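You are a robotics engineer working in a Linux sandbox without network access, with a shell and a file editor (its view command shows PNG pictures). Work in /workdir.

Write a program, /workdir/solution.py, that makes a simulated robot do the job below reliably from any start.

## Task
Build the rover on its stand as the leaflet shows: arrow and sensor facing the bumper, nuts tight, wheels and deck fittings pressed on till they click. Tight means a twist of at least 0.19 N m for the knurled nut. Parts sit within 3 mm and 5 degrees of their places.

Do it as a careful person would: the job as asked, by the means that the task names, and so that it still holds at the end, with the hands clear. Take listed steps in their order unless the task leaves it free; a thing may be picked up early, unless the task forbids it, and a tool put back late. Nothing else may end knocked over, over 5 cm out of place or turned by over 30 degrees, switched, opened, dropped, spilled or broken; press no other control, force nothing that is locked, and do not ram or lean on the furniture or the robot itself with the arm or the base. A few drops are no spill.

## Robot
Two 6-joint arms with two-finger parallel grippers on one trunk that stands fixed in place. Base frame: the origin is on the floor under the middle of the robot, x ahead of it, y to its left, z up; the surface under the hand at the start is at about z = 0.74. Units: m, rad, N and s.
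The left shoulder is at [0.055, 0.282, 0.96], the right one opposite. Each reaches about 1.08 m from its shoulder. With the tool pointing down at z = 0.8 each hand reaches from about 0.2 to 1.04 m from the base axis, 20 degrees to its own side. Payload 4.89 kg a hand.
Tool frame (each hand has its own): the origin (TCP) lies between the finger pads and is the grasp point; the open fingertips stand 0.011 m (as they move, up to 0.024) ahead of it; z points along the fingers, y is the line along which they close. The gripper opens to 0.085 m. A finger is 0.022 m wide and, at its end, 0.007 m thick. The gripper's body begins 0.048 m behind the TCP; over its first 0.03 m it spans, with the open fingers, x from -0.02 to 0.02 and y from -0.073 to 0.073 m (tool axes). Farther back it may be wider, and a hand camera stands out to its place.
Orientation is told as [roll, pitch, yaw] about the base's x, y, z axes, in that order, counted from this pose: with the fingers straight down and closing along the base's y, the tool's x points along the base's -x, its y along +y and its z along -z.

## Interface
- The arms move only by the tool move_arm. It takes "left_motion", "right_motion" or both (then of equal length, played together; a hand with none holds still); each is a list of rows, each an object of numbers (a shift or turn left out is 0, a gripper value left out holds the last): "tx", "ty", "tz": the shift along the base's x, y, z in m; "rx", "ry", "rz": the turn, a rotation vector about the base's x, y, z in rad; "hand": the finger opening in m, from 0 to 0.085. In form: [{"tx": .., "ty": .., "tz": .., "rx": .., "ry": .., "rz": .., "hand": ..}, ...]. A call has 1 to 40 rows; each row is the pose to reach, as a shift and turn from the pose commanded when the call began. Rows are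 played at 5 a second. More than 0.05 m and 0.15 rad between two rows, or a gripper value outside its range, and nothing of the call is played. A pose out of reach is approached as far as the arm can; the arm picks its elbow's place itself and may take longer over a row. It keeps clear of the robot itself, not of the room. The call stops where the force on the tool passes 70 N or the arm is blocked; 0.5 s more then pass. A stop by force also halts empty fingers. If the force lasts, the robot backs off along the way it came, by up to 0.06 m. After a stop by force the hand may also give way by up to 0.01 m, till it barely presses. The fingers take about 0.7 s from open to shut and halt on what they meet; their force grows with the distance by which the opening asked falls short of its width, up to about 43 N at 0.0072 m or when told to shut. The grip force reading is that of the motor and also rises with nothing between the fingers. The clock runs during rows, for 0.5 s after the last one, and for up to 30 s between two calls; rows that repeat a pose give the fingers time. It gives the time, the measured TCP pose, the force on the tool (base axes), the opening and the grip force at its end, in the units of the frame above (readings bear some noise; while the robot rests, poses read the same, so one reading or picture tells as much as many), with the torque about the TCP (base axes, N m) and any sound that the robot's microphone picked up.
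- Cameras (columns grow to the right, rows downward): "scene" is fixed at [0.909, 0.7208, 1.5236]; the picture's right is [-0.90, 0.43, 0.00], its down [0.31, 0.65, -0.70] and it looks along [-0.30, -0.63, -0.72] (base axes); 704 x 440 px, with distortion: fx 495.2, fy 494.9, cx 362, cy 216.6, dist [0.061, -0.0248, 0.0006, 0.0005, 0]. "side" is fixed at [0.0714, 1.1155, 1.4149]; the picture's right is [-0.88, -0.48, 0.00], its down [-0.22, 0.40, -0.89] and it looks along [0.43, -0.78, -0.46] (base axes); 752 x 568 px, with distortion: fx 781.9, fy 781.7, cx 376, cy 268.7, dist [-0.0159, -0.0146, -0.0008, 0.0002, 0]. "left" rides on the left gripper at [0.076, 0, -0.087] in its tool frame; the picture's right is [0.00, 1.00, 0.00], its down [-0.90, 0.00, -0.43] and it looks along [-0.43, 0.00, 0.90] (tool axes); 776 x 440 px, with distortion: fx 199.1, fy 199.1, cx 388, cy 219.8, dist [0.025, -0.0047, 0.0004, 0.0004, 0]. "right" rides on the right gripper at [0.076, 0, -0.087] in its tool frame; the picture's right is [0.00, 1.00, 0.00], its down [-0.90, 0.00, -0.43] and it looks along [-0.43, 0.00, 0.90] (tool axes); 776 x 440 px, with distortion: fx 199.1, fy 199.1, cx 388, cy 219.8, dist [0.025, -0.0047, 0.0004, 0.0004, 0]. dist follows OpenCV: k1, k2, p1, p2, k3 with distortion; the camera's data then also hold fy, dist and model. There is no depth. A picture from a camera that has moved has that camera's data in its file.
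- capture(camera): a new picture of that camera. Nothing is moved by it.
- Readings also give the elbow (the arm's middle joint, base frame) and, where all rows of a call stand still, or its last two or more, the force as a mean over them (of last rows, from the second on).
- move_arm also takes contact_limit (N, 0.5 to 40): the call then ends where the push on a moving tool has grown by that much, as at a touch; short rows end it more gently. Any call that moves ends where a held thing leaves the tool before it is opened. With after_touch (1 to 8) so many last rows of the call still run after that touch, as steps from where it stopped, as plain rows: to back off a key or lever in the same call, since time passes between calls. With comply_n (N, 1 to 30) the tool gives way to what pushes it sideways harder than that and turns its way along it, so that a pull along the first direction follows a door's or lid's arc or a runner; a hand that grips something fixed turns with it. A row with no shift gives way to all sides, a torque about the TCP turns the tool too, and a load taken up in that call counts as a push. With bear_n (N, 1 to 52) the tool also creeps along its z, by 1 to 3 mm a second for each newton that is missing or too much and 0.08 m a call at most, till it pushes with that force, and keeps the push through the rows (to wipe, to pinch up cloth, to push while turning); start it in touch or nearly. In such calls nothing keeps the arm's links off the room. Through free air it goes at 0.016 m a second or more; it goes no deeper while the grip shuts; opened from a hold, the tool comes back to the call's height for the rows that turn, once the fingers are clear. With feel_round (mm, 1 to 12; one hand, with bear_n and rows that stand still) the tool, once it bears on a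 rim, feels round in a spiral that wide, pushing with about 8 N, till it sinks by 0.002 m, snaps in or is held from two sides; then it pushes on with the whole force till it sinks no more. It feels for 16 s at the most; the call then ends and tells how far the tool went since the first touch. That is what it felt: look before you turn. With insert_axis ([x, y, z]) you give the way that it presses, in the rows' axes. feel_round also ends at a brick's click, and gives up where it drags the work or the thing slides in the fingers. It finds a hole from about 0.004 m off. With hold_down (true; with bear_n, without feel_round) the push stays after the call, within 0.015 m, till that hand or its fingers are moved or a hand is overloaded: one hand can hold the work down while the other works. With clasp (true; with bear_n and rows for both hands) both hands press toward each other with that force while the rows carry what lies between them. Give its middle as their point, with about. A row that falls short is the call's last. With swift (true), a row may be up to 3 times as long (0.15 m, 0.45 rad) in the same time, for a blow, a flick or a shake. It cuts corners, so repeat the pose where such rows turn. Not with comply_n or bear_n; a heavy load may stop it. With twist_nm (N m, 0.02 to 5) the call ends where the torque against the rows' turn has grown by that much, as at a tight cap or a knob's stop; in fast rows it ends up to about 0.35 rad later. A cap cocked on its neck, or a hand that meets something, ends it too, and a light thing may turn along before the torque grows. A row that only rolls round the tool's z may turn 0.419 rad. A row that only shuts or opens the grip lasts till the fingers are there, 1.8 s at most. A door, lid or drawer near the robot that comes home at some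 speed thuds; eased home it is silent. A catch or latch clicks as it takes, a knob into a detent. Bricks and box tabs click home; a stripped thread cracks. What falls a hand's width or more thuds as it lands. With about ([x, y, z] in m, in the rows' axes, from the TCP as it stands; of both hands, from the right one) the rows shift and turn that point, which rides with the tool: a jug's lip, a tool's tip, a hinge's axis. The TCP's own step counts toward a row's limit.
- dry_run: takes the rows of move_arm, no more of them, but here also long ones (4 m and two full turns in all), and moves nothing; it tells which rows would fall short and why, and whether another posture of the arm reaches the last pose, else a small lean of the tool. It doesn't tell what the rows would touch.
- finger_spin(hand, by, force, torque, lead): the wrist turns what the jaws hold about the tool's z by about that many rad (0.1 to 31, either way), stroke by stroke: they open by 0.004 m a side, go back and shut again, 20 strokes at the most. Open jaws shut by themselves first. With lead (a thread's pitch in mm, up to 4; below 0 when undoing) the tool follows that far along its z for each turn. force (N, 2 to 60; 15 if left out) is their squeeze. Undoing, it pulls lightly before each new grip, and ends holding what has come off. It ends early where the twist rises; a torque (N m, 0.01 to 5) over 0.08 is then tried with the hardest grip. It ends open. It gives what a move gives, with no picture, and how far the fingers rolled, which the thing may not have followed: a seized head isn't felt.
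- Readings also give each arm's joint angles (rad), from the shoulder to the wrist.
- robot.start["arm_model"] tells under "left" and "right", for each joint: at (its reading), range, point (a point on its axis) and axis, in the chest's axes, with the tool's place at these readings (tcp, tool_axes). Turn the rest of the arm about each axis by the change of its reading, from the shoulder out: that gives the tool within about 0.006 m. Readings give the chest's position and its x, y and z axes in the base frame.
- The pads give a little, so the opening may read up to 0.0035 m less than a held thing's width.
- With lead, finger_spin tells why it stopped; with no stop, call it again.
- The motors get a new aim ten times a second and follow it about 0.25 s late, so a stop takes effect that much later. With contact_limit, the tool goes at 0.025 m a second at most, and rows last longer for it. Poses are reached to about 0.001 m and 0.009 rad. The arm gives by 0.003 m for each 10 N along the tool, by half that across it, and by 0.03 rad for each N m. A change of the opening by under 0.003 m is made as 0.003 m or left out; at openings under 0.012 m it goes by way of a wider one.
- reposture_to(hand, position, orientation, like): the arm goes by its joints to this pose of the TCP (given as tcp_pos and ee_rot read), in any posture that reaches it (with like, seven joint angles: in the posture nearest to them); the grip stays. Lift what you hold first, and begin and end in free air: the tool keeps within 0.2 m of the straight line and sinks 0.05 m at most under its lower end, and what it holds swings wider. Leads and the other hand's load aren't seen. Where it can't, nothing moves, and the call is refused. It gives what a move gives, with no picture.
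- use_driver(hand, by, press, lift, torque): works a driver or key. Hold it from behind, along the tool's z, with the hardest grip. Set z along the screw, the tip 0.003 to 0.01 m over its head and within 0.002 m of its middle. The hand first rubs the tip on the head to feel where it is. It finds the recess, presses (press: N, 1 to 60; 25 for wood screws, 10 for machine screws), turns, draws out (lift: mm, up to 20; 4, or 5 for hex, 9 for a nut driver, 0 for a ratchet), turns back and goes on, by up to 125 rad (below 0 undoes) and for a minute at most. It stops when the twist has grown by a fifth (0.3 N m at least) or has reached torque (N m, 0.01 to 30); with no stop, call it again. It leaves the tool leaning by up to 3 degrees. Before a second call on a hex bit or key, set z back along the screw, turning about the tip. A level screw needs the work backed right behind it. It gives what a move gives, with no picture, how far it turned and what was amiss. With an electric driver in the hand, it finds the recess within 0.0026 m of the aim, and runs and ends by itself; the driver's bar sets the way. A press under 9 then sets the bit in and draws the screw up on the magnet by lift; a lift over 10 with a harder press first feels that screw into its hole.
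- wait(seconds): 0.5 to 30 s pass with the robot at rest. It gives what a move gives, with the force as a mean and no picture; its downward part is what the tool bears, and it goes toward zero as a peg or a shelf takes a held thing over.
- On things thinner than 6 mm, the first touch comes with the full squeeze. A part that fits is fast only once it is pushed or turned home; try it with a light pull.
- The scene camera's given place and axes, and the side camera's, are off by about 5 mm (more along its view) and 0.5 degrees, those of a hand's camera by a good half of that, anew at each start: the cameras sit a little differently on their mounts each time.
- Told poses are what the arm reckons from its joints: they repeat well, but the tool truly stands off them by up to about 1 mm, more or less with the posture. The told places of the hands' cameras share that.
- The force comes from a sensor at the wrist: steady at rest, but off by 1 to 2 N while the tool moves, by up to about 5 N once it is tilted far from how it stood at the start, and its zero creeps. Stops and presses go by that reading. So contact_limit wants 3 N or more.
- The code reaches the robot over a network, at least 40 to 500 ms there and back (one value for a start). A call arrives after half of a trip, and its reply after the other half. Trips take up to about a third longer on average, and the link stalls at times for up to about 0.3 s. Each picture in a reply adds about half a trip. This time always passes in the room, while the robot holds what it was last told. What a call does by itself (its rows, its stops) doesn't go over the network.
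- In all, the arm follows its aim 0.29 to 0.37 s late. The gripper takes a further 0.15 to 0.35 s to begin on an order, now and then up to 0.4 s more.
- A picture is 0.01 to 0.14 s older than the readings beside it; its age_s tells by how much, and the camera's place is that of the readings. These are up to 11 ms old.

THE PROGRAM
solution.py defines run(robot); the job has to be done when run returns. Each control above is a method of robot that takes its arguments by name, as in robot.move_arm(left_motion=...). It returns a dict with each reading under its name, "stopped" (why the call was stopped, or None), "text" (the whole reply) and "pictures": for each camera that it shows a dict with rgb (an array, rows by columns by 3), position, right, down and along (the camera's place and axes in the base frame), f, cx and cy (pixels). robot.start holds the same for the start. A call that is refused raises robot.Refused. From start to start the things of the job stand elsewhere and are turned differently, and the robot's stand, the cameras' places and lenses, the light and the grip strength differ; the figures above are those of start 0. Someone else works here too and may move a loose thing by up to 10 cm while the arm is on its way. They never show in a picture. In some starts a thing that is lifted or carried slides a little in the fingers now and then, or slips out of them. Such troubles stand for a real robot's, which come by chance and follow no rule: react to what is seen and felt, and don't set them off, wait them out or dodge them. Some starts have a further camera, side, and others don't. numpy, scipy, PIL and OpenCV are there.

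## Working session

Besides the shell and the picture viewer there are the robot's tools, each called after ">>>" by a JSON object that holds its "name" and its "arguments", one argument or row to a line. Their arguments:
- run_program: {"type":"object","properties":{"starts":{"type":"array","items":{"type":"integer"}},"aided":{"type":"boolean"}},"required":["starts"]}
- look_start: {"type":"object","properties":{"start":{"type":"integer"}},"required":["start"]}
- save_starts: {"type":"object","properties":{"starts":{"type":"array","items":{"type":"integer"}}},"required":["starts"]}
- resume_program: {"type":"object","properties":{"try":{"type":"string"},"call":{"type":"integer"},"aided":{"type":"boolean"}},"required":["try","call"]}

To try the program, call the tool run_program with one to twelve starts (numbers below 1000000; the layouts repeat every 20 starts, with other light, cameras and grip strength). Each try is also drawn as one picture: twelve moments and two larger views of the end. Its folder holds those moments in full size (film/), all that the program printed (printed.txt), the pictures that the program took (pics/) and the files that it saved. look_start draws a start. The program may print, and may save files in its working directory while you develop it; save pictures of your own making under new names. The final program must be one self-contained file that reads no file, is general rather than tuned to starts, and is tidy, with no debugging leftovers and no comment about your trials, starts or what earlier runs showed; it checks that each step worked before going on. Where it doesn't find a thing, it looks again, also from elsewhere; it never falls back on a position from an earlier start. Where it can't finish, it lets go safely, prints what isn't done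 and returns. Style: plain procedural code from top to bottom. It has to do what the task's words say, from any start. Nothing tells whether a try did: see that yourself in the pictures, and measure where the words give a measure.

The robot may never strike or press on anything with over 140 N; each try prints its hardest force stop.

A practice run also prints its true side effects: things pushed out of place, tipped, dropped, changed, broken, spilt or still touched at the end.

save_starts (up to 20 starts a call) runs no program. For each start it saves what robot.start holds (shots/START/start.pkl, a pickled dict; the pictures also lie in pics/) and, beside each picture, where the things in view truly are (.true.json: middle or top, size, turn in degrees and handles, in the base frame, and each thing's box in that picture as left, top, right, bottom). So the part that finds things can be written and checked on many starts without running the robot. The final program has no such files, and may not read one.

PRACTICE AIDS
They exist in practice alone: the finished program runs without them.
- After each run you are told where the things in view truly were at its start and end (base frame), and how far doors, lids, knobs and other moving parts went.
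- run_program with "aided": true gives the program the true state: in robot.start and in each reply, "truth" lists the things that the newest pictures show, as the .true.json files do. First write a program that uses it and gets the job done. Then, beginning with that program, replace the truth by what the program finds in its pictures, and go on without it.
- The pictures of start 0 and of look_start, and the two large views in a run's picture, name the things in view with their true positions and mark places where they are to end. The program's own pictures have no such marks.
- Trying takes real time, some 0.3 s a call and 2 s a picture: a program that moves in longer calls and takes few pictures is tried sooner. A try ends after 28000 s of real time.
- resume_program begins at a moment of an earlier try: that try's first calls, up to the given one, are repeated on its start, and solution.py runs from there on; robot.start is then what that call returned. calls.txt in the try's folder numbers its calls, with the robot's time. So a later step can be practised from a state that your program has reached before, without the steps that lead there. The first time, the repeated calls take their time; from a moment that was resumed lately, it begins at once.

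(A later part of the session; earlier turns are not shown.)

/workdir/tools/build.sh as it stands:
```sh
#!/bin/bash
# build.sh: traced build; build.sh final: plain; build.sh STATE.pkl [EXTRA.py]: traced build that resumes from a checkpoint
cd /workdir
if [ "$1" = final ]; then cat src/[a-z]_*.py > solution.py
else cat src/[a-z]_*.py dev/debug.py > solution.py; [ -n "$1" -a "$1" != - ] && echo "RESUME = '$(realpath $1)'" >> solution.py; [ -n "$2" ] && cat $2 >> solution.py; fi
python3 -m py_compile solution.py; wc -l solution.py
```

```bash
cd /workdir; cat src/z_run.py dev/debug.py
```

```text
# ---------------------------------------------------------------- the leaflet's steps

# For each kind of part (mm): how far short of its seat it is left by the hand that brings it, and how far short it
# may stay once it has found its way in.
INSERTIONS = {"motor": (0, 3), "battery": (0, 2.5), "deck": (0, 1.5), "nut": (7, 8), "wheel": (3, 6),
              "board": (6, 7), "sensor": (3, 4), "antenna": (3, 4), "beacon": (3, 4)}
FITTINGS = {"board": (2, 0), "sensor": (-40, 0), "antenna": (44, 17), "beacon": (44, -15)}


def leaflet_steps():
    """Each step's part, its seat in the chassis's frame, and the step whose part carries it."""
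    def step(name, kind, at, side=1, carrier=None):
        return {"name": name, "kind": kind, "seat": pose(np.array(at) * MM, Z * np.pi * (side < 0)), "carrier": carrier,
                "part": None}

    ends = {"front": -1, "rear": 1}
    corners = [(f"{end} {hand}", ends[end] * 53.5, HANDS[hand]) for end in ends for hand in HANDS]
    motors = [step(name + " motor", "motor", (x, side * 52.4, 13.3), side) for name, x, side in corners]
    deck = step("deck", "deck", (0, 0, 35))
    return [*motors, step("battery", "battery", (0, 0, 12.4)), deck,
            *(step(end + " nut", "nut", (ends[end] * 78, 0, 42.5)) for end in ends),
            *(step(name + " wheel", "wheel", (x, side * 68.7, 13.3), side, motor) for (name, x, side), motor in zip(corners, motors)),
            *(step(kind, kind, (x, y, 35), carrier=deck) for kind, (x, y) in FITTINGS.items())]


def seat_of(job, step):
    carrier = step["carrier"]
    return (carrier["part"]["pose"] @ inverse(carrier["seat"]) if carrier else job["chassis"]["pose"]) @ step["seat"]


def is_seated(job, step, part, slack=0.0):
    seat = seat_of(job, step)
    error = step_between(seat, nearest_twin(step["kind"], part["pose"], seat))
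    return length(error[:3]) < 2.5 * MM + slack and length(error[3:]) < 0.08


def seat_stance(job, hand, step, goal):
    """The tool's pose with the held part in its seat, and the way in which the part goes in."""
    seat = nearest_twin(step["kind"], seat_of(job, step), goal)
    return seat @ inverse(job[hand]["grip"]), -seat_of(job, step)[:3, 1 if step["kind"] == "wheel" else 2]


def enter(job, hand, kind, tool, way):
    """Lead the held part along its way into the seat, feeling for it if need be. Returns how far short it stays."""
    arm, left_short = job[hand], INSERTIONS[kind][0] * MM
    arm["idle force"] = read_force(job, hand)
    beyond = -left_short if kind == "wheel" else 1.5 * MM
    short = approach(job, hand, shifted(tool, way * beyond), way, 0.022) - beyond
    if left_short + 1.5 * MM < short < 0.02:
        short = ease_in(job, hand, shifted(tool, -way * left_short), way, 5 if kind == "wheel" else 8) + left_short
    if INSERTIONS[kind][1] * MM < short < 0.02 and kind != "wheel" and grips(job, hand, arm["width"]):
        call(job, "move_arm", **{hand + "_motion": [{}, {}]}, bear_n=8, feel_round=3, insert_axis=way.tolist())
        arm["aim"] = read_tool(job, hand)
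        short = (tool[:3, 3] - arm["aim"][:3, 3]) @ way
    return short


def insert(job, hand, step, goal):
    """Carry the held part to its seat and bring it in; goal is the twin of the seat that the grasp was made for."""
    arm, kind, clicks = job[hand], step["kind"], job["clicks"] + 1
    for _ in range(4):
        if not still_holds(job, hand):
            break
        tool, way = seat_stance(job, hand, step, goal)
        if not travel(job, hand, shifted(tool, -way * HOVER)):
            job["failed stances"].append(tool)
            continue
        if not line_up(job, hand, step["carrier"] and step["carrier"]["part"]):
            continue
        tool, way = seat_stance(job, hand, step, goal)
        off_axis = length(arm["grip"][:2, 3]) > 1.5 * MM or arm["grip"][2, 2] > -0.998
        if clearance(job["things"], [tool], arm["width"])[0] < -MM or kind == "nut" and off_axis:
            break
        move(job, hand, shifted(tool, -way * HOVER))
        short = enter(job, hand, kind, tool, way)
        is_in = short < INSERTIONS[kind][1] * MM + MM and grips(job, hand, arm["width"])
        if is_in and (kind not in FITTINGS or press_home(job, {hand: way}, clicks)):
            return True
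        slide(job, hand, shifted(arm["aim"], -way * (HOVER - short)), 3 * MM, contact_limit=8)
    return False


def install(job, step, plan):
    """Put the held part in its seat, make it fast and look whether it sits right."""
    hand, part, kind = plan["hand"], plan["part"], step["kind"]
    if insert(job, hand, step, plan["goal"]):
        is_fast = kind != "nut" or tighten(job, hand)
        let_go(job, hand, plan["width"])
        views = look_round(job, hand, part, 3)
        follow_rover(job, views)
        if refit(job, part, views) and is_fast and is_seated(job, step, part, 5 * MM * (kind == "wheel")):
            part["pose"], step["part"] = nearest_twin(kind, part["pose"], seat_of(job, step)), part


def mount(job, step):
    """One move that brings a step's part from wherever it lies to its seat, or nearer to it."""
    seat = seat_of(job, step)
    part = locate(job, step["kind"], seat)
    views = part and examine(job, hand_for(job, centre_of(part)), part)
    plan = views and plan_move(job, part, seat)
    if plan and (plan["part"] is not part or plan["hand"] != views[0]["hand"]):
        views = examine(job, plan["hand"], plan["part"])
    if plan and views and pick(job, plan, views):
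        if plan["to seat"]:
            install(job, step, plan)
        else:
            lay_down(job, plan["hand"], plan["goal"])
        put_aside(job, plan["hand"])


def press_wheels(job, steps, clicks):
    """Press two opposite wheels home at once, so that the pushes cancel and the stand stays put."""
    ways, width = {}, 2 * PINCHES["wheel"][0][1][0] * MM
    park(job, "right")
    for hand, step in zip(HANDS, steps):
        ways[hand] = -seat_of(job, step)[:3, 1]
        goal = upright(step["part"]["pose"][:3, 3] + Z * (fingertip(width) - 8 * MM), np.arctan2(ways[hand][1], ways[hand][0]))
        if travel(job, hand, goal @ BACK_OFF, width + SPREAD):
            job[hand].update({"width": width, "idle force": read_force(job, hand)})
            if approach(job, hand, goal, -Z, 6 * MM) < 2.5 * MM:
                set_fingers(job, hand, 0)
    is_home = all(grips(job, hand, width) for hand in HANDS) and press_home(job, ways, clicks)
    for hand in HANDS:
        set_fingers(job, hand, width + SPREAD)
    for hand in HANDS:
        let_go(job, hand, width)
        park(job, hand)
    for hand, step in zip(HANDS, steps):
        if is_home:
            step["part"]["pose"] = seat_of(job, step)
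        views = look_round(job, hand, step["part"], 2)
        follow_rover(job, views)
        is_home = refit(job, step["part"], views, thorough=False) and is_seated(job, step, step["part"]) and is_home
        park(job, hand)
    return is_home


def build(job):
    """Go through the steps in their order. Returns the names of those that are not done."""
    steps = job["steps"]
    for number, step in enumerate(steps):
        for _ in range(10):
            if not step["part"]:
                mount(job, step)
        is_done = step["part"] is not None
        if is_done and step["name"].endswith("right wheel") and not step.get("pressed"):
            clicks = job["clicks"] + 2
            is_done = step["pressed"] = any(press_wheels(job, steps[number - 1:number + 1], clicks) for _ in range(3))
        if not is_done:
            return [step["name"] for step in steps[number:]]
    return []


def start_job(robot):
    job = {"robot": robot, "reply": robot.start, "random": np.random.default_rng(0), "clicks": 0,
           "failed stances": [], "least room": 0.0, "things": [], "chassis": None, "steps": leaflet_steps()}
    for hand in HANDS:
        model = {key: np.array(value, float) for key, value in robot.start["arm_model"][hand].items()}
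        job[hand] = {"model": dict(model, chest=np.array(robot.start["chest position"])), "aim": read_tool(job, hand),
                     "mount": np.eye(4), "shift": np.zeros(3), "offsets": [], "balance": np.ones(3, np.float32), "held": None}
    return job


def run(robot):
    job = start_job(robot)
    undone = build(job) if survey(job) else ["everything, as the chassis was not found"]
    for hand in HANDS:
        put_aside(job, hand)
        park(job, hand)
    print("Not done: " + ", ".join(undone) if undone else "The rover is built.")


# ---------------------------------------------------------------- development tracing
import pickle, time, sys, os, traceback
np.set_printoptions(suppress=True, linewidth=200, precision=1)
D = {"calls": 0, "views": [], "ims": [], "n": 0, "t0": time.time(), "job": None, "depth": 0, "cpu": {}}
LOG = open("trace.txt", "w")
def say(*a): print(f"[{D['calls']}|{D['job']['reply'].get('t',0):.0f}]" + " " * D["depth"], *a, flush=True, file=LOG)
def show(T): return f"{T[:3,3]*1000}{Rotation.from_matrix(T[:3,:3]).as_euler('xyz',degrees=True)}"
def mm(d): return f"{d[:3]*1000}{np.degrees(d[3:])}"
def tilt(T): return f"spin {np.degrees(np.arctan2(-T[1,0],-T[0,0])):.0f} lean {np.degrees(angle(T[:3,2],-Z)):.0f}"
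def traced(name, before=None, after=None):
    inner = globals()[name]
    def wrapper(*a, **k):
        memo = before(*a, **k) if before else None
        t = time.process_time(); r = inner(*a, **k); D["cpu"][name] = D["cpu"].get(name, 0) + time.process_time() - t
        if after: after(r, memo, *a, **k)
        return r
    globals()[name] = wrapper
def overlay(job, thing, v, others=(), size=240, text=""):
    C = camera_pose(job, v); U = project(v, apply(inverse(C) @ thing['pose'], thing['shape']['corners']))
    c = (U.min(0) + U.max(0)) / 2; s = size / (np.ptp(U, axis=0).max() + 24)
    M = np.array([[s, 0, size/2 - s*c[0]], [0, s, size/2 - s*c[1]]]); im = cv2.warpAffine(v['lens']['rgb'], M, (size, size), flags=cv2.INTER_CUBIC)
    im = (255 * (im / 255.) ** 0.8).astype(np.uint8); e = visible_edges(job, thing, v, list(others))
    if len(e['chosen']):
        t = edge_errors(job, thing, v, e, 1.5); u = project(v, apply(inverse(C), t['points']))
        for p, f, x in zip((u - c) * s + size / 2, t['found'], t['expected']):
            if np.abs(p).max() < 2000: cv2.circle(im, (int(p[0]*8), int(p[1]*8)), 7, (0,255,0) if f > 0.4 else (255,0,255) if x > 0 else (0,200,255), -1, cv2.LINE_AA, 3)
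    im = np.ascontiguousarray(im[::-1, ::-1]); cv2.putText(im, f"{v.get('call')} {text}", (3, 13), 0, 0.42, (255, 255, 0), 1, cv2.LINE_AA); return im
def flush_sheet(name):
    ims, D["ims"] = D["ims"], []
    if ims:
        ims += [np.zeros_like(ims[0])] * (-len(ims) % 6)
        cv2.imwrite(f"sheet_{name}.jpg", np.vstack([np.hstack(ims[i:i+6]) for i in range(0, len(ims), 6)])[:, :, ::-1], [1, 88])
def strip(x, memo):
    if id(x) in memo: return memo[id(x)]
    if isinstance(x, dict):
        out = memo[id(x)] = {}
        out.update({k: strip(v, memo) for k, v in x.items() if k not in ("robot", "shape", "pictures", "image", "rgb", "arm_model")}); return out
    return [strip(v, memo) for v in x] if isinstance(x, list) else x
def checkpoint(job, name): pickle.dump(strip(job, {}), open(f"state_{D['calls']:04d}_{name}.pkl", "wb"))
def restore(f):
    job = pickle.load(open(f, "rb"))
    for t in job["things"] + [job[h]["held"] for h in HANDS if job[h]["held"]]: t["shape"] = SHAPES[t["kind"]]; t["pose"] = nudged(t["pose"], np.zeros(6))
    return job
def a_call(r, _, job, control, **k):
    D["calls"] += 1
    extra = [l for l in r["text"].splitlines() if not l.startswith(("t:", "stops so far", "left_", "right_", "chest", "left joints", "right joints"))]
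    if control != "capture" and (extra or r["stopped"]):
        h = k.get("hand") or ("left" if "left_motion" in k else "right")
        say(control, h, {a: b for a, b in k.items() if "motion" not in a and a != "hand"}, "|", " ".join(extra).replace("the force on the tool changed by as much as was asked; the commanded pose now lies on the row's line, as far along as the tool got", "contact")[:330], "F", r[h + "_force"], "w", r[h + "_opening"])
def a_view(v, _, job, hand):
    v["call"] = D["calls"]; D["views"].append(strip(v, {}))
def a_refit(r, before, job, thing, views, thorough=True):
    if thorough or not r or length(step_between(before, thing["pose"])[:3]) > 1.5 * MM:
        say("refit" if thorough else "quick", thing["kind"], r, f"{D['last']:.2f}", show(thing["pose"]), "moved", step_between(before, thing["pose"])[:3] * 1000)
    if thorough: D["ims"] += [overlay(job, thing, v, without(job["things"], thing), text=f"{thing['kind']} {D['last']:.2f}") for v in views[:3]]
def a_plan(r, t, job, part, *a, **k):
    oth = r and without(job['things'], r['part'])
    say("plan", r and f"{r['hand']} {r['part']['kind']} {'seat' if r['to seat'] else 'REST'} least {job['least room']*1000:.1f} cost {r['cost']:.2f} w {r['width']*1000:.0f} pick {tilt(r['start'] @ r['grasp'])} room {clearance(oth,[r['start']@r['grasp']],r['width']+SPREAD)*1000} place {tilt(r['goal'] @ r['grasp'])} room {clearance(oth,[r['goal']@r['grasp']],r['width']+SPREAD)*1000} grip {inverse(r['grasp'])[:3,3]*1000}", f"{time.process_time()-t:.1f}s")
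def b_line(job, hand, *a): D["fits"] = []; return job[hand]["grip"]
def a_refined(r, _, job, thing, views, others, *a, **k):
    D["last"] = r["match"]; D["jobnow"] = job; D.setdefault("fits", []).append((r, views, others)); del D["fits"][:-2]
def a_best(r, *a, **k): D["last"] = r["match"]
def a_line(r, grip, job, hand, *a):
    say("line_up", r, "grip change", mm(step_between(grip, job[hand]["grip"])), [round(float(f[0]["match"]), 2) for f in D["fits"]], "w", read_opening(job, hand))
    if D["fits"]:
        fit, views, others = max(D["fits"], key=lambda f: f[0]["match"])
        job = D["jobnow"]
        D["ims"] += [overlay(job, fit, v, others, text=f"held {fit['match']:.2f}") for v in views]
        D["ims"] += [overlay(job, make_thing("rover", job["chassis"]["pose"]), views[-1], [fit] + others[-2:], text="rover")]
def a_edges(r, _, *a, **k): D["outline"] = r[0]
def a_follow(r, before, job, *a, **k):
    d = step_between(before, job["chassis"]["pose"])
    if not r or length(d[:3]) > 0.8 * MM or len(a) > 2: say("rover", r, f"{D['outline']:.2f}", mm(d), "helper" if len(a) > 2 else "", (job[a[2]]["mount"] - D["job"][a[2]]["mount"])[:3, 3] * 1000 if len(a) > 2 else "")
def a_approach(r, _, job, hand, goal, way, distance):
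    say("approach", hand, f"short {r*1000:.1f}", "off", mm(step_between(goal, read_tool(job, hand))), "F", read_force(job, hand))
def b_press(job, *a): D["pushes"] = []; D["from"] = {h: read_tool(job, h)[:3, 3] for h in HANDS}
def a_push(r, _, job, shifts): D["pushes"].append(" ".join(f"{(read_tool(job,h)[:3,3]-D['from'][h])*1000}{r[h]}" for h in shifts))
def a_press(r, *a): say("press/ease", r, *("\n          " + p for p in D["pushes"]))
def a_seated(r, _, job, step, part, *a):
    seat = seat_of(job, step); say("seated", step["name"], r, mm(step_between(seat, nearest_twin(step["kind"], part["pose"], seat))))
def b_mount(job, step):
    D["depth"] = 0; checkpoint(job, step["name"].replace(" ", "_")); say("==", step["name"], f"real {time.time()-D['t0']:.0f}s"); D["depth"] = 1; return D["calls"]
def a_mount(r, n, job, step): flush_sheet(f"{n:04d}_" + step["name"].replace(" ", "_")); pickle.dump(D["views"], open("views.pkl", "wb"))
def a_survey(r, _, job):
    for h in HANDS: say(h, "mount", mm(step_between(np.eye(4), job[h]["mount"])), "shift", job[h]["shift"] * 1000)
    say("survey", " ".join(f"{t['kind']}:{t.get('match',0):.2f}" for t in job["things"]), job["chassis"] and show(job["chassis"]["pose"]))
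    pickle.dump(D["views"], open("views.pkl", "wb"))
def a_travel(r, _, job, hand, goal, opening=None):
    if not r: say("travel failed", hand, show(goal), "at", show(read_tool(job, hand)))
traced("call", None, a_call); traced("take_view", None, a_view); traced("refit", lambda job, thing, *a, **k: thing["pose"], a_refit)
traced("plan_move", lambda *a, **k: time.process_time(), a_plan); traced("line_up", b_line, a_line); traced("refined", None, a_refined); traced("best_fit", None, a_best)
traced("fit_edges", None, a_edges); traced("follow_rover", lambda job, *a, **k: job["chassis"]["pose"], a_follow); traced("approach", None, a_approach)
traced("push", None, a_push); traced("press_home", b_press, a_press); traced("ease_in", b_press, a_press); traced("is_seated", None, a_seated); traced("mount", b_mount, a_mount)
traced("survey", None, a_survey); traced("travel", None, a_travel); traced("look_round"); traced("fit_camera"); traced("whole_rover")
traced("find", None, lambda r, _, job, kind, *a, **k: job["chassis"] and D["depth"] and say("find", kind, [(round(t["match"], 2), centre_of(t) * 1000) for t in r]))
traced("search", lambda job, kind, middle: say("search", kind, middle * 1000)); traced("put_aside", lambda job, hand: job[hand]["held"] and say("put_aside"))
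traced("pick", None, lambda r, _, job, plan, *a: say("pick", r, "w", read_opening(job, plan["hand"])))
traced("seems_gone", None, lambda r, _, job, thing, views: r and say("seems gone", thing["kind"]))
traced("press_wheels", lambda job, steps, c: (checkpoint(job, "press"), say("== press wheels")))
RESUME = None
_start_job, _survey, _run = start_job, survey, run
def start_job(robot):
    D["resumed"] = RESUME and robot.start.get("t", 1) > 0
    if D["resumed"]:
        job = restore(RESUME); job.update(robot=robot, reply=dict(job["reply"], **robot.start)); D["calls"] = int(os.path.basename(RESUME).split("_")[1])
    else: job = _start_job(robot)
    D["job"] = job; return job
def survey(job): return D["resumed"] or _survey(job)
def run(robot):
    try: _run(robot)
    except Exception: traceback.print_exc(file=LOG); print("CRASH", traceback.format_exc()[-500:])
    flush_sheet("end"); pickle.dump(D["views"], open("views.pkl", "wb")); checkpoint(D["job"], "end")
    say("cpu", {k: round(v) for k, v in D["cpu"].items() if v > 5}, f"total {time.process_time():.0f} real {time.time()-D['t0']:.0f}s")
```

```bash
cd /workdir; tools/build.sh; rm -rf tmp/src_v3; cp -r src tmp/src_v3; df -h /workdir | tail -1; free -g | head -2
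```

```text
1917 solution.py
/dev/vda        252G  3.2G   78G   4% /
               total        used        free      shared  buff/cache   available
Mem:               3           0           3           0           0           3
```

>>> {"name": "run_program", "arguments": {
  "starts": [101,103,104,108,109,112,113,114,115,116,117,118]
}}

```text
start 101: the program ran to its end; ended at 1344 s after 635 calls; force stops 1, the hardest at 81 N; side effects: none; picture: runs/019_start101/film.png
truly, at the start (base frame, m): gear motor middle [0.536, 0.162, 0.762], turned -95.0 degrees; gear motor middle [0.62, 0.155, 0.762], turned -95.0 degrees; gear motor middle [0.57, -0.191, 0.762], turned -90.0 degrees; gear motor middle [0.655, -0.191, 0.762], turned -90.0 degrees; battery pack middle [0.699, 0.347, 0.761], turned -97.0 degrees; top deck middle [0.699, 0.197, 0.762], turned -5.0 degrees; rover wheel middle [0.544, 0.261, 0.777], turned 175.0 degrees; rover wheel middle [0.628, 0.253, 0.777], turned 175.0 degrees; rover wheel middle [0.569, -0.29, 0.777], turned 0.0 degrees; rover wheel middle [0.656, -0.29, 0.777], turned 180.0 degrees; knurled nut middle [0.524, -0.38, 0.756], turned 114.0 degrees; knurled nut middle [0.518, -0.125, 0.749], turned 44.0 degrees; controller board middle [0.738, -0.185, 0.764], turned -90.0 degrees; range sensor middle [0.65, -0.338, 0.758], turned 180.0 degrees; stub antenna middle [0.738, -0.34, 0.794], turned -90.0 degrees; signal beacon middle [0.509, -0.449, 0.749], turned -112.0 degrees
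truly, at the end (base frame, m): gear motor middle [0.346, 0.354, 0.757], turned -112.0 degrees; gear motor middle [0.445, 0.318, 0.757], turned -112.0 degrees; gear motor middle [0.32, 0.282, 0.757], turned -107.0 degrees; gear motor middle [0.419, 0.246, 0.757], turned -110.0 degrees; battery pack middle [0.383, 0.299, 0.756], turned -109.0 degrees; top deck middle [0.384, 0.3, 0.774], turned -110.0 degrees; rover wheel middle [0.553, 0.343, 0.759], turned 50.0 degrees; rover wheel middle [0.628, 0.253, 0.777], turned 175.0 degrees; rover wheel middle [0.569, -0.29, 0.777], turned 0.0 degrees; rover wheel middle [0.656, -0.29, 0.777], turned 180.0 degrees; knurled nut middle [0.415, 0.059, 0.747], turned 27.0 degrees; knurled nut middle [0.309, 0.326, 0.786], turned 114.0 degrees; controller board middle [0.738, -0.185, 0.764], turned -90.0 degrees; range sensor middle [0.65, -0.338, 0.758], turned 180.0 degrees; stub antenna middle [0.738, -0.34, 0.794], turned -90.0 degrees; signal beacon middle [0.509, -0.449, 0.749], turned -112.0 degrees
The deck has slipped out of the left hand.
Not done: front nut, rear nut, front left wheel, front right wheel, rear left wheel, rear right wheel, board, sensor, antenna, beacon

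start 103: the program ran to its end; ended at 2223 s after 976 calls; force stops 0; side effects: none; picture: runs/019_start103/film.png
truly, at the start (base frame, m): gear motor middle [0.615, 0.216, 0.762], turned -100.0 degrees; gear motor middle [0.699, 0.202, 0.762], turned -100.0 degrees; gear motor middle [0.67, -0.141, 0.762], turned -90.0 degrees; gear motor middle [0.755, -0.141, 0.762], turned -90.0 degrees; battery pack middle [0.656, 0.427, 0.761], turned -82.0 degrees; top deck middle [0.781, 0.238, 0.762], turned -10.0 degrees; rover wheel middle [0.631, 0.314, 0.777], turned 170.0 degrees; rover wheel middle [0.715, 0.3, 0.777], turned 170.0 degrees; rover wheel middle [0.669, -0.24, 0.777], turned 0.0 degrees; rover wheel middle [0.756, -0.24, 0.777], turned 180.0 degrees; knurled nut middle [0.702, -0.376, 0.756], turned -2.0 degrees; knurled nut middle [0.772, -0.3, 0.756], turned 167.0 degrees; controller board middle [0.838, -0.135, 0.764], turned -90.0 degrees; range sensor middle [0.714, -0.3, 0.758], turned 91.0 degrees; stub antenna middle [0.838, -0.29, 0.794], turned -90.0 degrees; signal beacon middle [0.631, -0.353, 0.758], turned 137.0 degrees
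truly, at the end (base frame, m): gear motor middle [0.754, 0.078, 0.779], turned 95.0 degrees; gear motor middle [0.648, 0.078, 0.779], turned 95.0 degrees; gear motor middle [0.647, 0.003, 0.779], turned 84.0 degrees; gear motor middle [0.754, 0.003, 0.779], turned 84.0 degrees; battery pack middle [0.7, 0.041, 0.778], turned -90.0 degrees; top deck middle [0.701, 0.04, 0.796], turned -90.0 degrees; rover wheel middle [0.754, 0.11, 0.779], turned 180.0 degrees; rover wheel middle [0.648, 0.11, 0.779], turned 180.0 degrees; rover wheel middle [0.648, -0.029, 0.779], turned 0.0 degrees; rover wheel middle [0.754, -0.029, 0.779], turned 180.0 degrees; knurled nut middle [0.778, 0.04, 0.808], turned -33.0 degrees; knurled nut middle [0.622, 0.041, 0.808], turned 171.0 degrees; controller board middle [0.703, 0.04, 0.807], turned -91.0 degrees; range sensor middle [0.658, 0.04, 0.83], turned -90.0 degrees; stub antenna middle [0.745, 0.057, 0.837], turned -92.0 degrees; signal beacon middle [0.745, 0.025, 0.811], turned -63.0 degrees
The motor has slipped out of the right hand.
The nut has slipped out of the right hand.
The sensor has slipped out of the right hand.
The rover is built.

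start 104: the program ran to its end; ended at 1791 s after 812 calls; force stops 0; side effects: none; picture: runs/019_start104/film.png
truly, at the start (base frame, m): gear motor middle [0.602, 0.163, 0.762], turned -98.0 degrees; gear motor middle [0.686, 0.153, 0.762], turned -98.0 degrees; gear motor middle [0.618, -0.186, 0.762], turned -88.0 degrees; gear motor middle [0.703, -0.184, 0.762], turned -88.0 degrees; battery pack middle [0.592, 0.336, 0.761], turned -49.0 degrees; top deck middle [0.766, 0.193, 0.762], turned -6.0 degrees; rover wheel middle [0.612, 0.261, 0.777], turned 173.0 degrees; rover wheel middle [0.696, 0.252, 0.777], turned 173.0 degrees; rover wheel middle [0.619, -0.285, 0.777], turned 1.0 degrees; rover wheel middle [0.706, -0.283, 0.777], turned -179.0 degrees; knurled nut middle [0.577, -0.335, 0.756], turned 59.0 degrees; knurled nut middle [0.684, -0.424, 0.756], turned 173.0 degrees; controller board middle [0.684, -0.352, 0.762], turned 126.0 degrees; range sensor middle [0.827, -0.354, 0.76], turned 109.0 degrees; stub antenna middle [0.789, -0.331, 0.794], turned -89.0 degrees; signal beacon middle [0.845, -0.405, 0.753], turned 22.0 degrees
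truly, at the end (base frame, m): gear motor middle [0.598, 0.029, 0.779], turned 95.0 degrees; gear motor middle [0.704, 0.027, 0.779], turned 95.0 degrees; gear motor middle [0.596, -0.047, 0.779], turned 83.0 degrees; gear motor middle [0.703, -0.048, 0.779], turned 84.0 degrees; battery pack middle [0.651, -0.009, 0.778], turned -91.0 degrees; top deck middle [0.65, -0.01, 0.796], turned -91.0 degrees; rover wheel middle [0.598, 0.061, 0.779], turned 179.0 degrees; rover wheel middle [0.704, 0.059, 0.779], turned 179.0 degrees; rover wheel middle [0.596, -0.079, 0.779], turned 0.0 degrees; rover wheel middle [0.703, -0.08, 0.779], turned -180.0 degrees; knurled nut middle [0.572, -0.009, 0.808], turned 34.0 degrees; knurled nut middle [0.728, -0.011, 0.808], turned 157.0 degrees; controller board middle [0.652, -0.01, 0.807], turned -91.0 degrees; range sensor middle [0.608, -0.009, 0.83], turned -91.0 degrees; stub antenna middle [0.694, 0.006, 0.837], turned -97.0 degrees; signal beacon middle [0.694, -0.026, 0.811], turned -60.0 degrees
The deck has slipped out of the left hand.
The rover is built.

start 108: the program ran to its end; ended at 2299 s after 907 calls; force stops 0; side effects: none; picture: runs/019_start108/film.png
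truly, at the start (base frame, m): gear motor middle [0.57, 0.271, 0.762], turned -91.0 degrees; gear motor middle [0.655, 0.271, 0.762], turned -91.0 degrees; gear motor middle [0.57, -0.091, 0.762], turned -90.0 degrees; gear motor middle [0.655, -0.091, 0.762], turned -90.0 degrees; battery pack middle [0.524, 0.479, 0.761], turned 128.0 degrees; top deck middle [0.73, 0.32, 0.762], turned 0.0 degrees; rover wheel middle [0.569, 0.37, 0.777], turned 180.0 degrees; rover wheel middle [0.654, 0.37, 0.777], turned 180.0 degrees; rover wheel middle [0.569, -0.19, 0.777], turned 0.0 degrees; rover wheel middle [0.656, -0.19, 0.777], turned 180.0 degrees; knurled nut middle [0.788, -0.325, 0.751], turned -168.0 degrees; knurled nut middle [0.698, -0.344, 0.751], turned -155.0 degrees; controller board middle [0.714, -0.047, 0.764], turned 143.0 degrees; range sensor middle [0.774, -0.208, 0.761], turned 69.0 degrees; stub antenna middle [0.738, -0.24, 0.794], turned -90.0 degrees; signal beacon middle [0.64, -0.228, 0.758], turned 55.0 degrees
truly, at the end (base frame, m): gear motor middle [0.547, 0.129, 0.779], turned 95.0 degrees; gear motor middle [0.654, 0.128, 0.779], turned 95.0 degrees; gear motor middle [0.547, 0.053, 0.779], turned 83.0 degrees; gear motor middle [0.653, 0.053, 0.779], turned 83.0 degrees; battery pack middle [0.6, 0.091, 0.778], turned 90.0 degrees; top deck middle [0.6, 0.09, 0.796], turned -90.0 degrees; rover wheel middle [0.547, 0.161, 0.779], turned 179.0 degrees; rover wheel middle [0.654, 0.16, 0.779], turned 179.0 degrees; rover wheel middle [0.547, 0.021, 0.779], turned 0.0 degrees; rover wheel middle [0.653, 0.021, 0.779], turned 0.0 degrees; knurled nut middle [0.678, 0.09, 0.808], turned -93.0 degrees; knurled nut middle [0.522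, 0.091, 0.808], turned 26.0 degrees; controller board middle [0.603, 0.09, 0.807], turned -90.0 degrees; range sensor middle [0.558, 0.09, 0.83], turned -90.0 degrees; stub antenna middle [0.644, 0.107, 0.837], turned -97.0 degrees; signal beacon middle [0.644, 0.075, 0.811], turned -61.0 degrees
The deck has slipped out of the left hand.
The nut has slipped out of the right hand.
The rover is built.

start 109: the program ran to its end; ended at 2279 s after 919 calls; force stops 0; side effects: none; picture: runs/019_start109/film.png
truly, at the start (base frame, m): gear motor middle [0.712, 0.102, 0.762], turned -89.0 degrees; gear motor middle [0.797, 0.104, 0.762], turned -89.0 degrees; gear motor middle [0.72, -0.241, 0.762], turned -90.0 degrees; gear motor middle [0.805, -0.241, 0.762], turned -90.0 degrees; battery pack middle [0.856, 0.289, 0.761], turned 17.0 degrees; top deck middle [0.871, 0.154, 0.762], turned 1.0 degrees; rover wheel middle [0.71, 0.201, 0.777], turned -179.0 degrees; rover wheel middle [0.795, 0.203, 0.777], turned -179.0 degrees; rover wheel middle [0.719, -0.34, 0.777], turned 0.0 degrees; rover wheel middle [0.804, -0.34, 0.777], turned 0.0 degrees; knurled nut middle [0.669, -0.494, 0.749], turned -174.0 degrees; knurled nut middle [0.874, -0.482, 0.756], turned -66.0 degrees; controller board middle [0.872, -0.175, 0.758], turned 138.0 degrees; range sensor middle [0.886, -0.323, 0.787], turned -90.0 degrees; stub antenna middle [0.888, -0.39, 0.794], turned -90.0 degrees; signal beacon middle [0.847, -0.408, 0.758], turned 49.0 degrees
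truly, at the end (base frame, m): gear motor middle [0.697, -0.023, 0.779], turned -179.0 degrees; gear motor middle [0.803, -0.022, 0.779], turned 99.0 degrees; gear motor middle [0.698, -0.098, 0.779], turned 83.0 degrees; gear motor middle [0.804, -0.098, 0.779], turned 83.0 degrees; battery pack middle [0.75, -0.06, 0.778], turned 91.0 degrees; top deck middle [0.75, -0.06, 0.796], turned -89.0 degrees; rover wheel middle [0.696, 0.009, 0.779], turned -179.0 degrees; rover wheel middle [0.803, 0.01, 0.779], turned -179.0 degrees; rover wheel middle [0.698, -0.13, 0.779], turned 1.0 degrees; rover wheel middle [0.804, -0.13, 0.779], turned -180.0 degrees; knurled nut middle [0.672, -0.061, 0.808], turned 107.0 degrees; knurled nut middle [0.828, -0.06, 0.808], turned -8.0 degrees; controller board middle [0.752, -0.06, 0.807], turned -89.0 degrees; range sensor middle [0.707, -0.061, 0.83], turned -89.0 degrees; stub antenna middle [0.566, -0.13, 0.746], turned 89.0 degrees; signal beacon middle [0.846, -0.408, 0.758], turned 48.0 degrees
The motor has slipped out of the left hand.
The deck has slipped out of the left hand.
The antenna has slipped out of the right hand.
Not done: antenna, beacon

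start 112: the program ran to its end; ended at 1944 s after 798 calls; force stops 0; side effects: none; picture: runs/019_start112/film.png
truly, at the start (base frame, m): gear motor middle [0.564, 0.221, 0.762], turned -95.0 degrees; gear motor middle [0.649, 0.214, 0.762], turned -95.0 degrees; gear motor middle [0.62, -0.141, 0.762], turned -90.0 degrees; gear motor middle [0.705, -0.141, 0.762], turned -90.0 degrees; battery pack middle [0.645, 0.372, 0.761], turned 171.0 degrees; top deck middle [0.728, 0.258, 0.762], turned -4.0 degrees; rover wheel middle [0.571, 0.319, 0.777], turned 176.0 degrees; rover wheel middle [0.656, 0.313, 0.777], turned 176.0 degrees; rover wheel middle [0.619, -0.24, 0.777], turned 0.0 degrees; rover wheel middle [0.706, -0.24, 0.777], turned 180.0 degrees; knurled nut middle [0.845, -0.368, 0.752], turned 85.0 degrees; knurled nut middle [0.677, -0.311, 0.756], turned -91.0 degrees; controller board middle [0.788, -0.135, 0.764], turned -90.0 degrees; range sensor middle [0.821, -0.284, 0.762], turned 56.0 degrees; stub antenna middle [0.788, -0.29, 0.794], turned -90.0 degrees; signal beacon middle [0.654, -0.378, 0.758], turned 92.0 degrees
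truly, at the end (base frame, m): gear motor middle [0.598, 0.079, 0.779], turned 96.0 degrees; gear motor middle [0.704, 0.078, 0.779], turned 95.0 degrees; gear motor middle [0.597, 0.003, 0.779], turned 83.0 degrees; gear motor middle [0.703, 0.002, 0.779], turned 83.0 degrees; battery pack middle [0.65, 0.04, 0.778], turned 90.0 degrees; top deck middle [0.651, 0.04, 0.796], turned -91.0 degrees; rover wheel middle [0.598, 0.111, 0.779], turned 180.0 degrees; rover wheel middle [0.704, 0.11, 0.779], turned 179.0 degrees; rover wheel middle [0.596, -0.029, 0.779], turned 0.0 degrees; rover wheel middle [0.703, -0.03, 0.779], turned 179.0 degrees; knurled nut middle [0.728, 0.04, 0.808], turned 173.0 degrees; knurled nut middle [0.572, 0.041, 0.808], turned -109.0 degrees; controller board middle [0.653, 0.04, 0.807], turned -91.0 degrees; range sensor middle [0.608, 0.041, 0.83], turned -91.0 degrees; stub antenna middle [0.695, 0.057, 0.837], turned -114.0 degrees; signal beacon middle [0.695, 0.025, 0.811], turned -71.0 degrees
The rover is built.

start 113: the program ran to its end; ended at 1886 s after 837 calls; force stops 0; side effects: none; picture: runs/019_start113/film.png
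truly, at the start (base frame, m): gear motor middle [0.706, 0.259, 0.762], turned -88.0 degrees; gear motor middle [0.791, 0.263, 0.762], turned -88.0 degrees; gear motor middle [0.72, -0.091, 0.762], turned -90.0 degrees; gear motor middle [0.805, -0.091, 0.762], turned -90.0 degrees; battery pack middle [0.701, 0.435, 0.761], turned -45.0 degrees; top deck middle [0.863, 0.316, 0.762], turned 3.0 degrees; rover wheel middle [0.7, 0.357, 0.777], turned -177.0 degrees; rover wheel middle [0.784, 0.362, 0.777], turned -177.0 degrees; rover wheel middle [0.719, -0.19, 0.777], turned 0.0 degrees; rover wheel middle [0.806, -0.19, 0.777], turned 180.0 degrees; knurled nut middle [0.713, -0.322, 0.756], turned -76.0 degrees; knurled nut middle [0.784, -0.24, 0.756], turned -145.0 degrees; controller board middle [0.946, -0.255, 0.757], turned -20.0 degrees; range sensor middle [0.671, -0.253, 0.758], turned -159.0 degrees; stub antenna middle [0.888, -0.24, 0.794], turned -90.0 degrees; signal beacon middle [0.91, -0.351, 0.749], turned -67.0 degrees
truly, at the end (base frame, m): gear motor middle [0.698, 0.128, 0.779], turned 96.0 degrees; gear motor middle [0.804, 0.128, 0.779], turned 96.0 degrees; gear motor middle [0.697, 0.052, 0.779], turned 84.0 degrees; gear motor middle [0.803, 0.052, 0.779], turned 84.0 degrees; battery pack middle [0.75, 0.09, 0.778], turned -90.0 degrees; top deck middle [0.75, 0.09, 0.796], turned -90.0 degrees; rover wheel middle [0.698, 0.16, 0.779], turned 179.0 degrees; rover wheel middle [0.804, 0.16, 0.779], turned 0.0 degrees; rover wheel middle [0.697, 0.02, 0.779], turned 0.0 degrees; rover wheel middle [0.804, 0.02, 0.779], turned -180.0 degrees; knurled nut middle [0.828, 0.09, 0.808], turned -115.0 degrees; knurled nut middle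 [0.672, 0.09, 0.808], turned 157.0 degrees; controller board middle [0.752, 0.09, 0.807], turned -90.0 degrees; range sensor middle [0.707, 0.09, 0.83], turned -90.0 degrees; stub antenna middle [0.794, 0.107, 0.837], turned -89.0 degrees; signal beacon middle [0.794, 0.075, 0.811], turned 6.0 degrees
The rover is built.

start 114: the program ran to its end; ended at 2043 s after 829 calls; force stops 0; side effects: none; picture: runs/019_start114/film.png
truly, at the start (base frame, m): gear motor middle [0.6, 0.297, 0.762], turned -96.0 degrees; gear motor middle [0.684, 0.29, 0.762], turned -96.0 degrees; gear motor middle [0.62, -0.041, 0.762], turned -90.0 degrees; gear motor middle [0.705, -0.041, 0.762], turned -90.0 degrees; battery pack middle [0.567, 0.446, 0.761], turned -19.0 degrees; top deck middle [0.763, 0.333, 0.762], turned -4.0 degrees; rover wheel middle [0.606, 0.395, 0.777], turned 175.0 degrees; rover wheel middle [0.691, 0.389, 0.777], turned 175.0 degrees; rover wheel middle [0.621, -0.14, 0.777], turned 180.0 degrees; rover wheel middle [0.706, -0.14, 0.777], turned 180.0 degrees; knurled nut middle [0.579, -0.294, 0.75], turned -112.0 degrees; knurled nut middle [0.657, -0.297, 0.752], turned 1.0 degrees; controller board middle [0.788, -0.035, 0.764], turned -90.0 degrees; range sensor middle [0.704, -0.281, 0.755], turned 31.0 degrees; stub antenna middle [0.788, -0.19, 0.794], turned -90.0 degrees; signal beacon middle [0.643, -0.188, 0.758], turned 165.0 degrees
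truly, at the end (base frame, m): gear motor middle [0.597, 0.178, 0.779], turned 96.0 degrees; gear motor middle [0.704, 0.177, 0.779], turned 96.0 degrees; gear motor middle [0.596, 0.102, 0.779], turned 83.0 degrees; gear motor middle [0.703, 0.101, 0.779], turned 83.0 degrees; battery pack middle [0.65, 0.14, 0.778], turned -91.0 degrees; top deck middle [0.65, 0.14, 0.796], turned -91.0 degrees; rover wheel middle [0.597, 0.21, 0.779], turned 179.0 degrees; rover wheel middle [0.704, 0.209, 0.779], turned 179.0 degrees; rover wheel middle [0.596, 0.071, 0.779], turned 0.0 degrees; rover wheel middle [0.702, 0.069, 0.779], turned -1.0 degrees; knurled nut middle [0.572, 0.141, 0.808], turned -39.0 degrees; knurled nut middle [0.728, 0.139, 0.808], turned 156.0 degrees; controller board middle [0.652, 0.14, 0.807], turned -91.0 degrees; range sensor middle [0.608, 0.14, 0.83], turned -90.0 degrees; stub antenna middle [0.694, 0.156, 0.837], turned -97.0 degrees; signal beacon middle [0.694, 0.124, 0.811], turned -76.0 degrees
The rover is built.

start 115: the program ran to its end; ended at 1772 s after 792 calls; force stops 0; side effects: none; picture: runs/019_start115/film.png
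truly, at the start (base frame, m): gear motor middle [0.64, 0.242, 0.762], turned -88.0 degrees; gear motor middle [0.725, 0.245, 0.762], turned -88.0 degrees; gear motor middle [0.67, -0.091, 0.762], turned -89.0 degrees; gear motor middle [0.755, -0.091, 0.762], turned -89.0 degrees; battery pack middle [0.665, 0.464, 0.761], turned -173.0 degrees; top deck middle [0.798, 0.297, 0.762], turned 2.0 degrees; rover wheel middle [0.635, 0.34, 0.777], turned -178.0 degrees; rover wheel middle [0.72, 0.344, 0.777], turned -178.0 degrees; rover wheel middle [0.669, -0.19, 0.777], turned 0.0 degrees; rover wheel middle [0.754, -0.19, 0.777], turned 0.0 degrees; knurled nut middle [0.7, -0.255, 0.756], turned -103.0 degrees; knurled nut middle [0.623, -0.267, 0.756], turned 75.0 degrees; controller board middle [0.861, -0.019, 0.756], turned 91.0 degrees; range sensor middle [0.603, -0.067, 0.755], turned 100.0 degrees; stub antenna middle [0.838, -0.24, 0.794], turned -90.0 degrees; signal beacon middle [0.923, -0.251, 0.749], turned -165.0 degrees
truly, at the end (base frame, m): gear motor middle [0.646, 0.128, 0.779], turned 97.0 degrees; gear motor middle [0.752, 0.129, 0.779], turned 96.0 degrees; gear motor middle [0.647, 0.053, 0.779], turned 84.0 degrees; gear motor middle [0.753, 0.053, 0.779], turned 84.0 degrees; battery pack middle [0.699, 0.091, 0.778], turned 91.0 degrees; top deck middle [0.7, 0.09, 0.796], turned -90.0 degrees; rover wheel middle [0.646, 0.16, 0.779], turned -180.0 degrees; rover wheel middle [0.752, 0.161, 0.779], turned 1.0 degrees; rover wheel middle [0.647, 0.021, 0.779], turned 1.0 degrees; rover wheel middle [0.754, 0.021, 0.779], turned 1.0 degrees; knurled nut middle [0.622, 0.09, 0.808], turned -108.0 degrees; knurled nut middle [0.778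, 0.091, 0.808], turned 49.0 degrees; controller board middle [0.702, 0.091, 0.807], turned -90.0 degrees; range sensor middle [0.658, 0.09, 0.83], turned -90.0 degrees; stub antenna middle [0.744, 0.108, 0.837], turned -95.0 degrees; signal beacon middle [0.744, 0.076, 0.811], turned -176.0 degrees
The battery has slipped out of the left hand.
The rover is built.

start 116: the program ran to its end; ended at 1765 s after 748 calls; force stops 0; side effects: none; picture: runs/019_start116/film.png
truly, at the start (base frame, m): gear motor middle [0.649, 0.212, 0.762], turned -97.0 degrees; gear motor middle [0.733, 0.202, 0.762], turned -97.0 degrees; gear motor middle [0.67, -0.141, 0.762], turned -90.0 degrees; gear motor middle [0.755, -0.141, 0.762], turned -90.0 degrees; battery pack middle [0.793, 0.385, 0.761], turned -60.0 degrees; top deck middle [0.813, 0.241, 0.762], turned -7.0 degrees; rover wheel middle [0.66, 0.31, 0.777], turned 173.0 degrees; rover wheel middle [0.744, 0.3, 0.777], turned 173.0 degrees; rover wheel middle [0.669, -0.24, 0.777], turned 0.0 degrees; rover wheel middle [0.756, -0.24, 0.777], turned 180.0 degrees; knurled nut middle [0.713, -0.307, 0.756], turned -106.0 degrees; knurled nut middle [0.791, -0.294, 0.756], turned 11.0 degrees; controller board middle [0.838, -0.135, 0.764], turned -90.0 degrees; range sensor middle [0.607, -0.109, 0.755], turned 78.0 degrees; stub antenna middle [0.838, -0.29, 0.794], turned -90.0 degrees; signal beacon middle [0.792, -0.141, 0.758], turned 79.0 degrees
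truly, at the end (base frame, m): gear motor middle [0.647, 0.079, 0.779], turned 94.0 degrees; gear motor middle [0.754, 0.077, 0.779], turned 94.0 degrees; gear motor middle [0.645, 0.004, 0.779], turned 83.0 degrees; gear motor middle [0.752, 0.001, 0.779], turned 82.0 degrees; battery pack middle [0.7, 0.04, 0.778], turned -92.0 degrees; top deck middle [0.7, 0.04, 0.796], turned -92.0 degrees; rover wheel middle [0.648, 0.111, 0.779], turned 178.0 degrees; rover wheel middle [0.755, 0.109, 0.779], turned -2.0 degrees; rover wheel middle [0.645, -0.028, 0.779], turned 177.0 degrees; rover wheel middle [0.751, -0.031, 0.779], turned 179.0 degrees; knurled nut middle [0.622, 0.042, 0.808], turned 105.0 degrees; knurled nut middle [0.778, 0.038, 0.808], turned 5.0 degrees; controller board middle [0.702, 0.04, 0.807], turned -91.0 degrees; range sensor middle [0.658, 0.041, 0.83], turned -91.0 degrees; stub antenna middle [0.745, 0.056, 0.837], turned -113.0 degrees; signal beacon middle [0.744, 0.024, 0.811], turned -87.0 degrees
The rover is built.

start 117: the program ran to its end; ended at 1849 s after 808 calls; force stops 0; side effects: none; picture: runs/019_start117/film.png
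truly, at the start (base frame, m): gear motor middle [0.521, 0.148, 0.762], turned -97.0 degrees; gear motor middle [0.605, 0.139, 0.762], turned -97.0 degrees; gear motor middle [0.57, -0.191, 0.762], turned -90.0 degrees; gear motor middle [0.655, -0.191, 0.762], turned -90.0 degrees; battery pack middle [0.621, 0.304, 0.761], turned -110.0 degrees; top deck middle [0.685, 0.179, 0.762], turned -6.0 degrees; rover wheel middle [0.531, 0.247, 0.777], turned 173.0 degrees; rover wheel middle [0.615, 0.237, 0.777], turned 173.0 degrees; rover wheel middle [0.569, -0.29, 0.777], turned 0.0 degrees; rover wheel middle [0.656, -0.29, 0.777], turned 180.0 degrees; knurled nut middle [0.521, -0.344, 0.756], turned -74.0 degrees; knurled nut middle [0.622, -0.394, 0.756], turned 146.0 degrees; controller board middle [0.734, -0.121, 0.758], turned 102.0 degrees; range sensor middle [0.773, -0.42, 0.758], turned -44.0 degrees; stub antenna middle [0.738, -0.34, 0.794], turned -90.0 degrees; signal beacon middle [0.772, -0.242, 0.758], turned -8.0 degrees
truly, at the end (base frame, m): gear motor middle [0.653, 0.03, 0.779], turned 96.0 degrees; gear motor middle [0.547, 0.028, 0.779], turned 96.0 degrees; gear motor middle [0.548, -0.048, 0.779], turned 84.0 degrees; gear motor middle [0.654, -0.046, 0.779], turned 84.0 degrees; battery pack middle [0.6, -0.009, 0.778], turned 91.0 degrees; top deck middle [0.601, -0.009, 0.796], turned -89.0 degrees; rover wheel middle [0.547, 0.06, 0.779], turned 180.0 degrees; rover wheel middle [0.653, 0.061, 0.779], turned -179.0 degrees; rover wheel middle [0.548, -0.079, 0.779], turned 2.0 degrees; rover wheel middle [0.654, -0.078, 0.779], turned -179.0 degrees; knurled nut middle [0.522, -0.01, 0.808], turned -104.0 degrees; knurled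 nut middle [0.678, -0.008, 0.808], turned 125.0 degrees; controller board middle [0.603, -0.008, 0.807], turned -89.0 degrees; range sensor middle [0.558, -0.009, 0.83], turned -89.0 degrees; stub antenna middle [0.644, 0.009, 0.837], turned -93.0 degrees; signal beacon middle [0.645, -0.023, 0.811], turned -82.0 degrees
The rover is built.

start 118: the program ran to its end; ended at 2170 s after 867 calls; force stops 0; side effects: none; picture: runs/019_start118/film.png
truly, at the start (base frame, m): gear motor middle [0.696, 0.167, 0.762], turned -95.0 degrees; gear motor middle [0.781, 0.161, 0.762], turned -95.0 degrees; gear motor middle [0.72, -0.191, 0.762], turned -90.0 degrees; gear motor middle [0.805, -0.191, 0.762], turned -90.0 degrees; battery pack middle [0.784, 0.324, 0.761], turned -49.0 degrees; top deck middle [0.859, 0.204, 0.762], turned -4.0 degrees; rover wheel middle [0.703, 0.266, 0.777], turned 176.0 degrees; rover wheel middle [0.787, 0.26, 0.777], turned 176.0 degrees; rover wheel middle [0.719, -0.29, 0.777], turned 0.0 degrees; rover wheel middle [0.806, -0.29, 0.777], turned 180.0 degrees; knurled nut middle [0.691, -0.346, 0.756], turned -36.0 degrees; knurled nut middle [0.789, -0.343, 0.756], turned 144.0 degrees; controller board middle [0.888, -0.185, 0.764], turned -90.0 degrees; range sensor middle [0.853, -0.354, 0.763], turned -156.0 degrees; stub antenna middle [0.888, -0.34, 0.794], turned -90.0 degrees; signal beacon middle [0.671, -0.422, 0.758], turned 86.0 degrees
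truly, at the end (base frame, m): gear motor middle [0.697, 0.028, 0.779], turned 95.0 degrees; gear motor middle [0.803, 0.028, 0.779], turned 95.0 degrees; gear motor middle [0.696, -0.047, 0.779], turned 84.0 degrees; gear motor middle [0.803, -0.048, 0.779], turned 84.0 degrees; battery pack middle [0.75, -0.01, 0.778], turned -90.0 degrees; top deck middle [0.75, -0.01, 0.796], turned -91.0 degrees; rover wheel middle [0.697, 0.06, 0.779], turned 180.0 degrees; rover wheel middle [0.804, 0.059, 0.779], turned 179.0 degrees; rover wheel middle [0.696, -0.079, 0.779], turned 0.0 degrees; rover wheel middle [0.803, -0.08, 0.779], turned 180.0 degrees; knurled nut middle [0.672, -0.009, 0.808], turned -90.0 degrees; knurled nut middle [0.828, -0.01, 0.808], turned 76.0 degrees; controller board middle [0.752, -0.01, 0.807], turned -90.0 degrees; range sensor middle [0.853, -0.354, 0.763], turned -156.0 degrees; stub antenna middle [0.566, -0.079, 0.746], turned -90.0 degrees; signal beacon middle [0.564, 0.03, 0.749], turned -8.0 degrees
Not done: sensor, antenna, beacon
```

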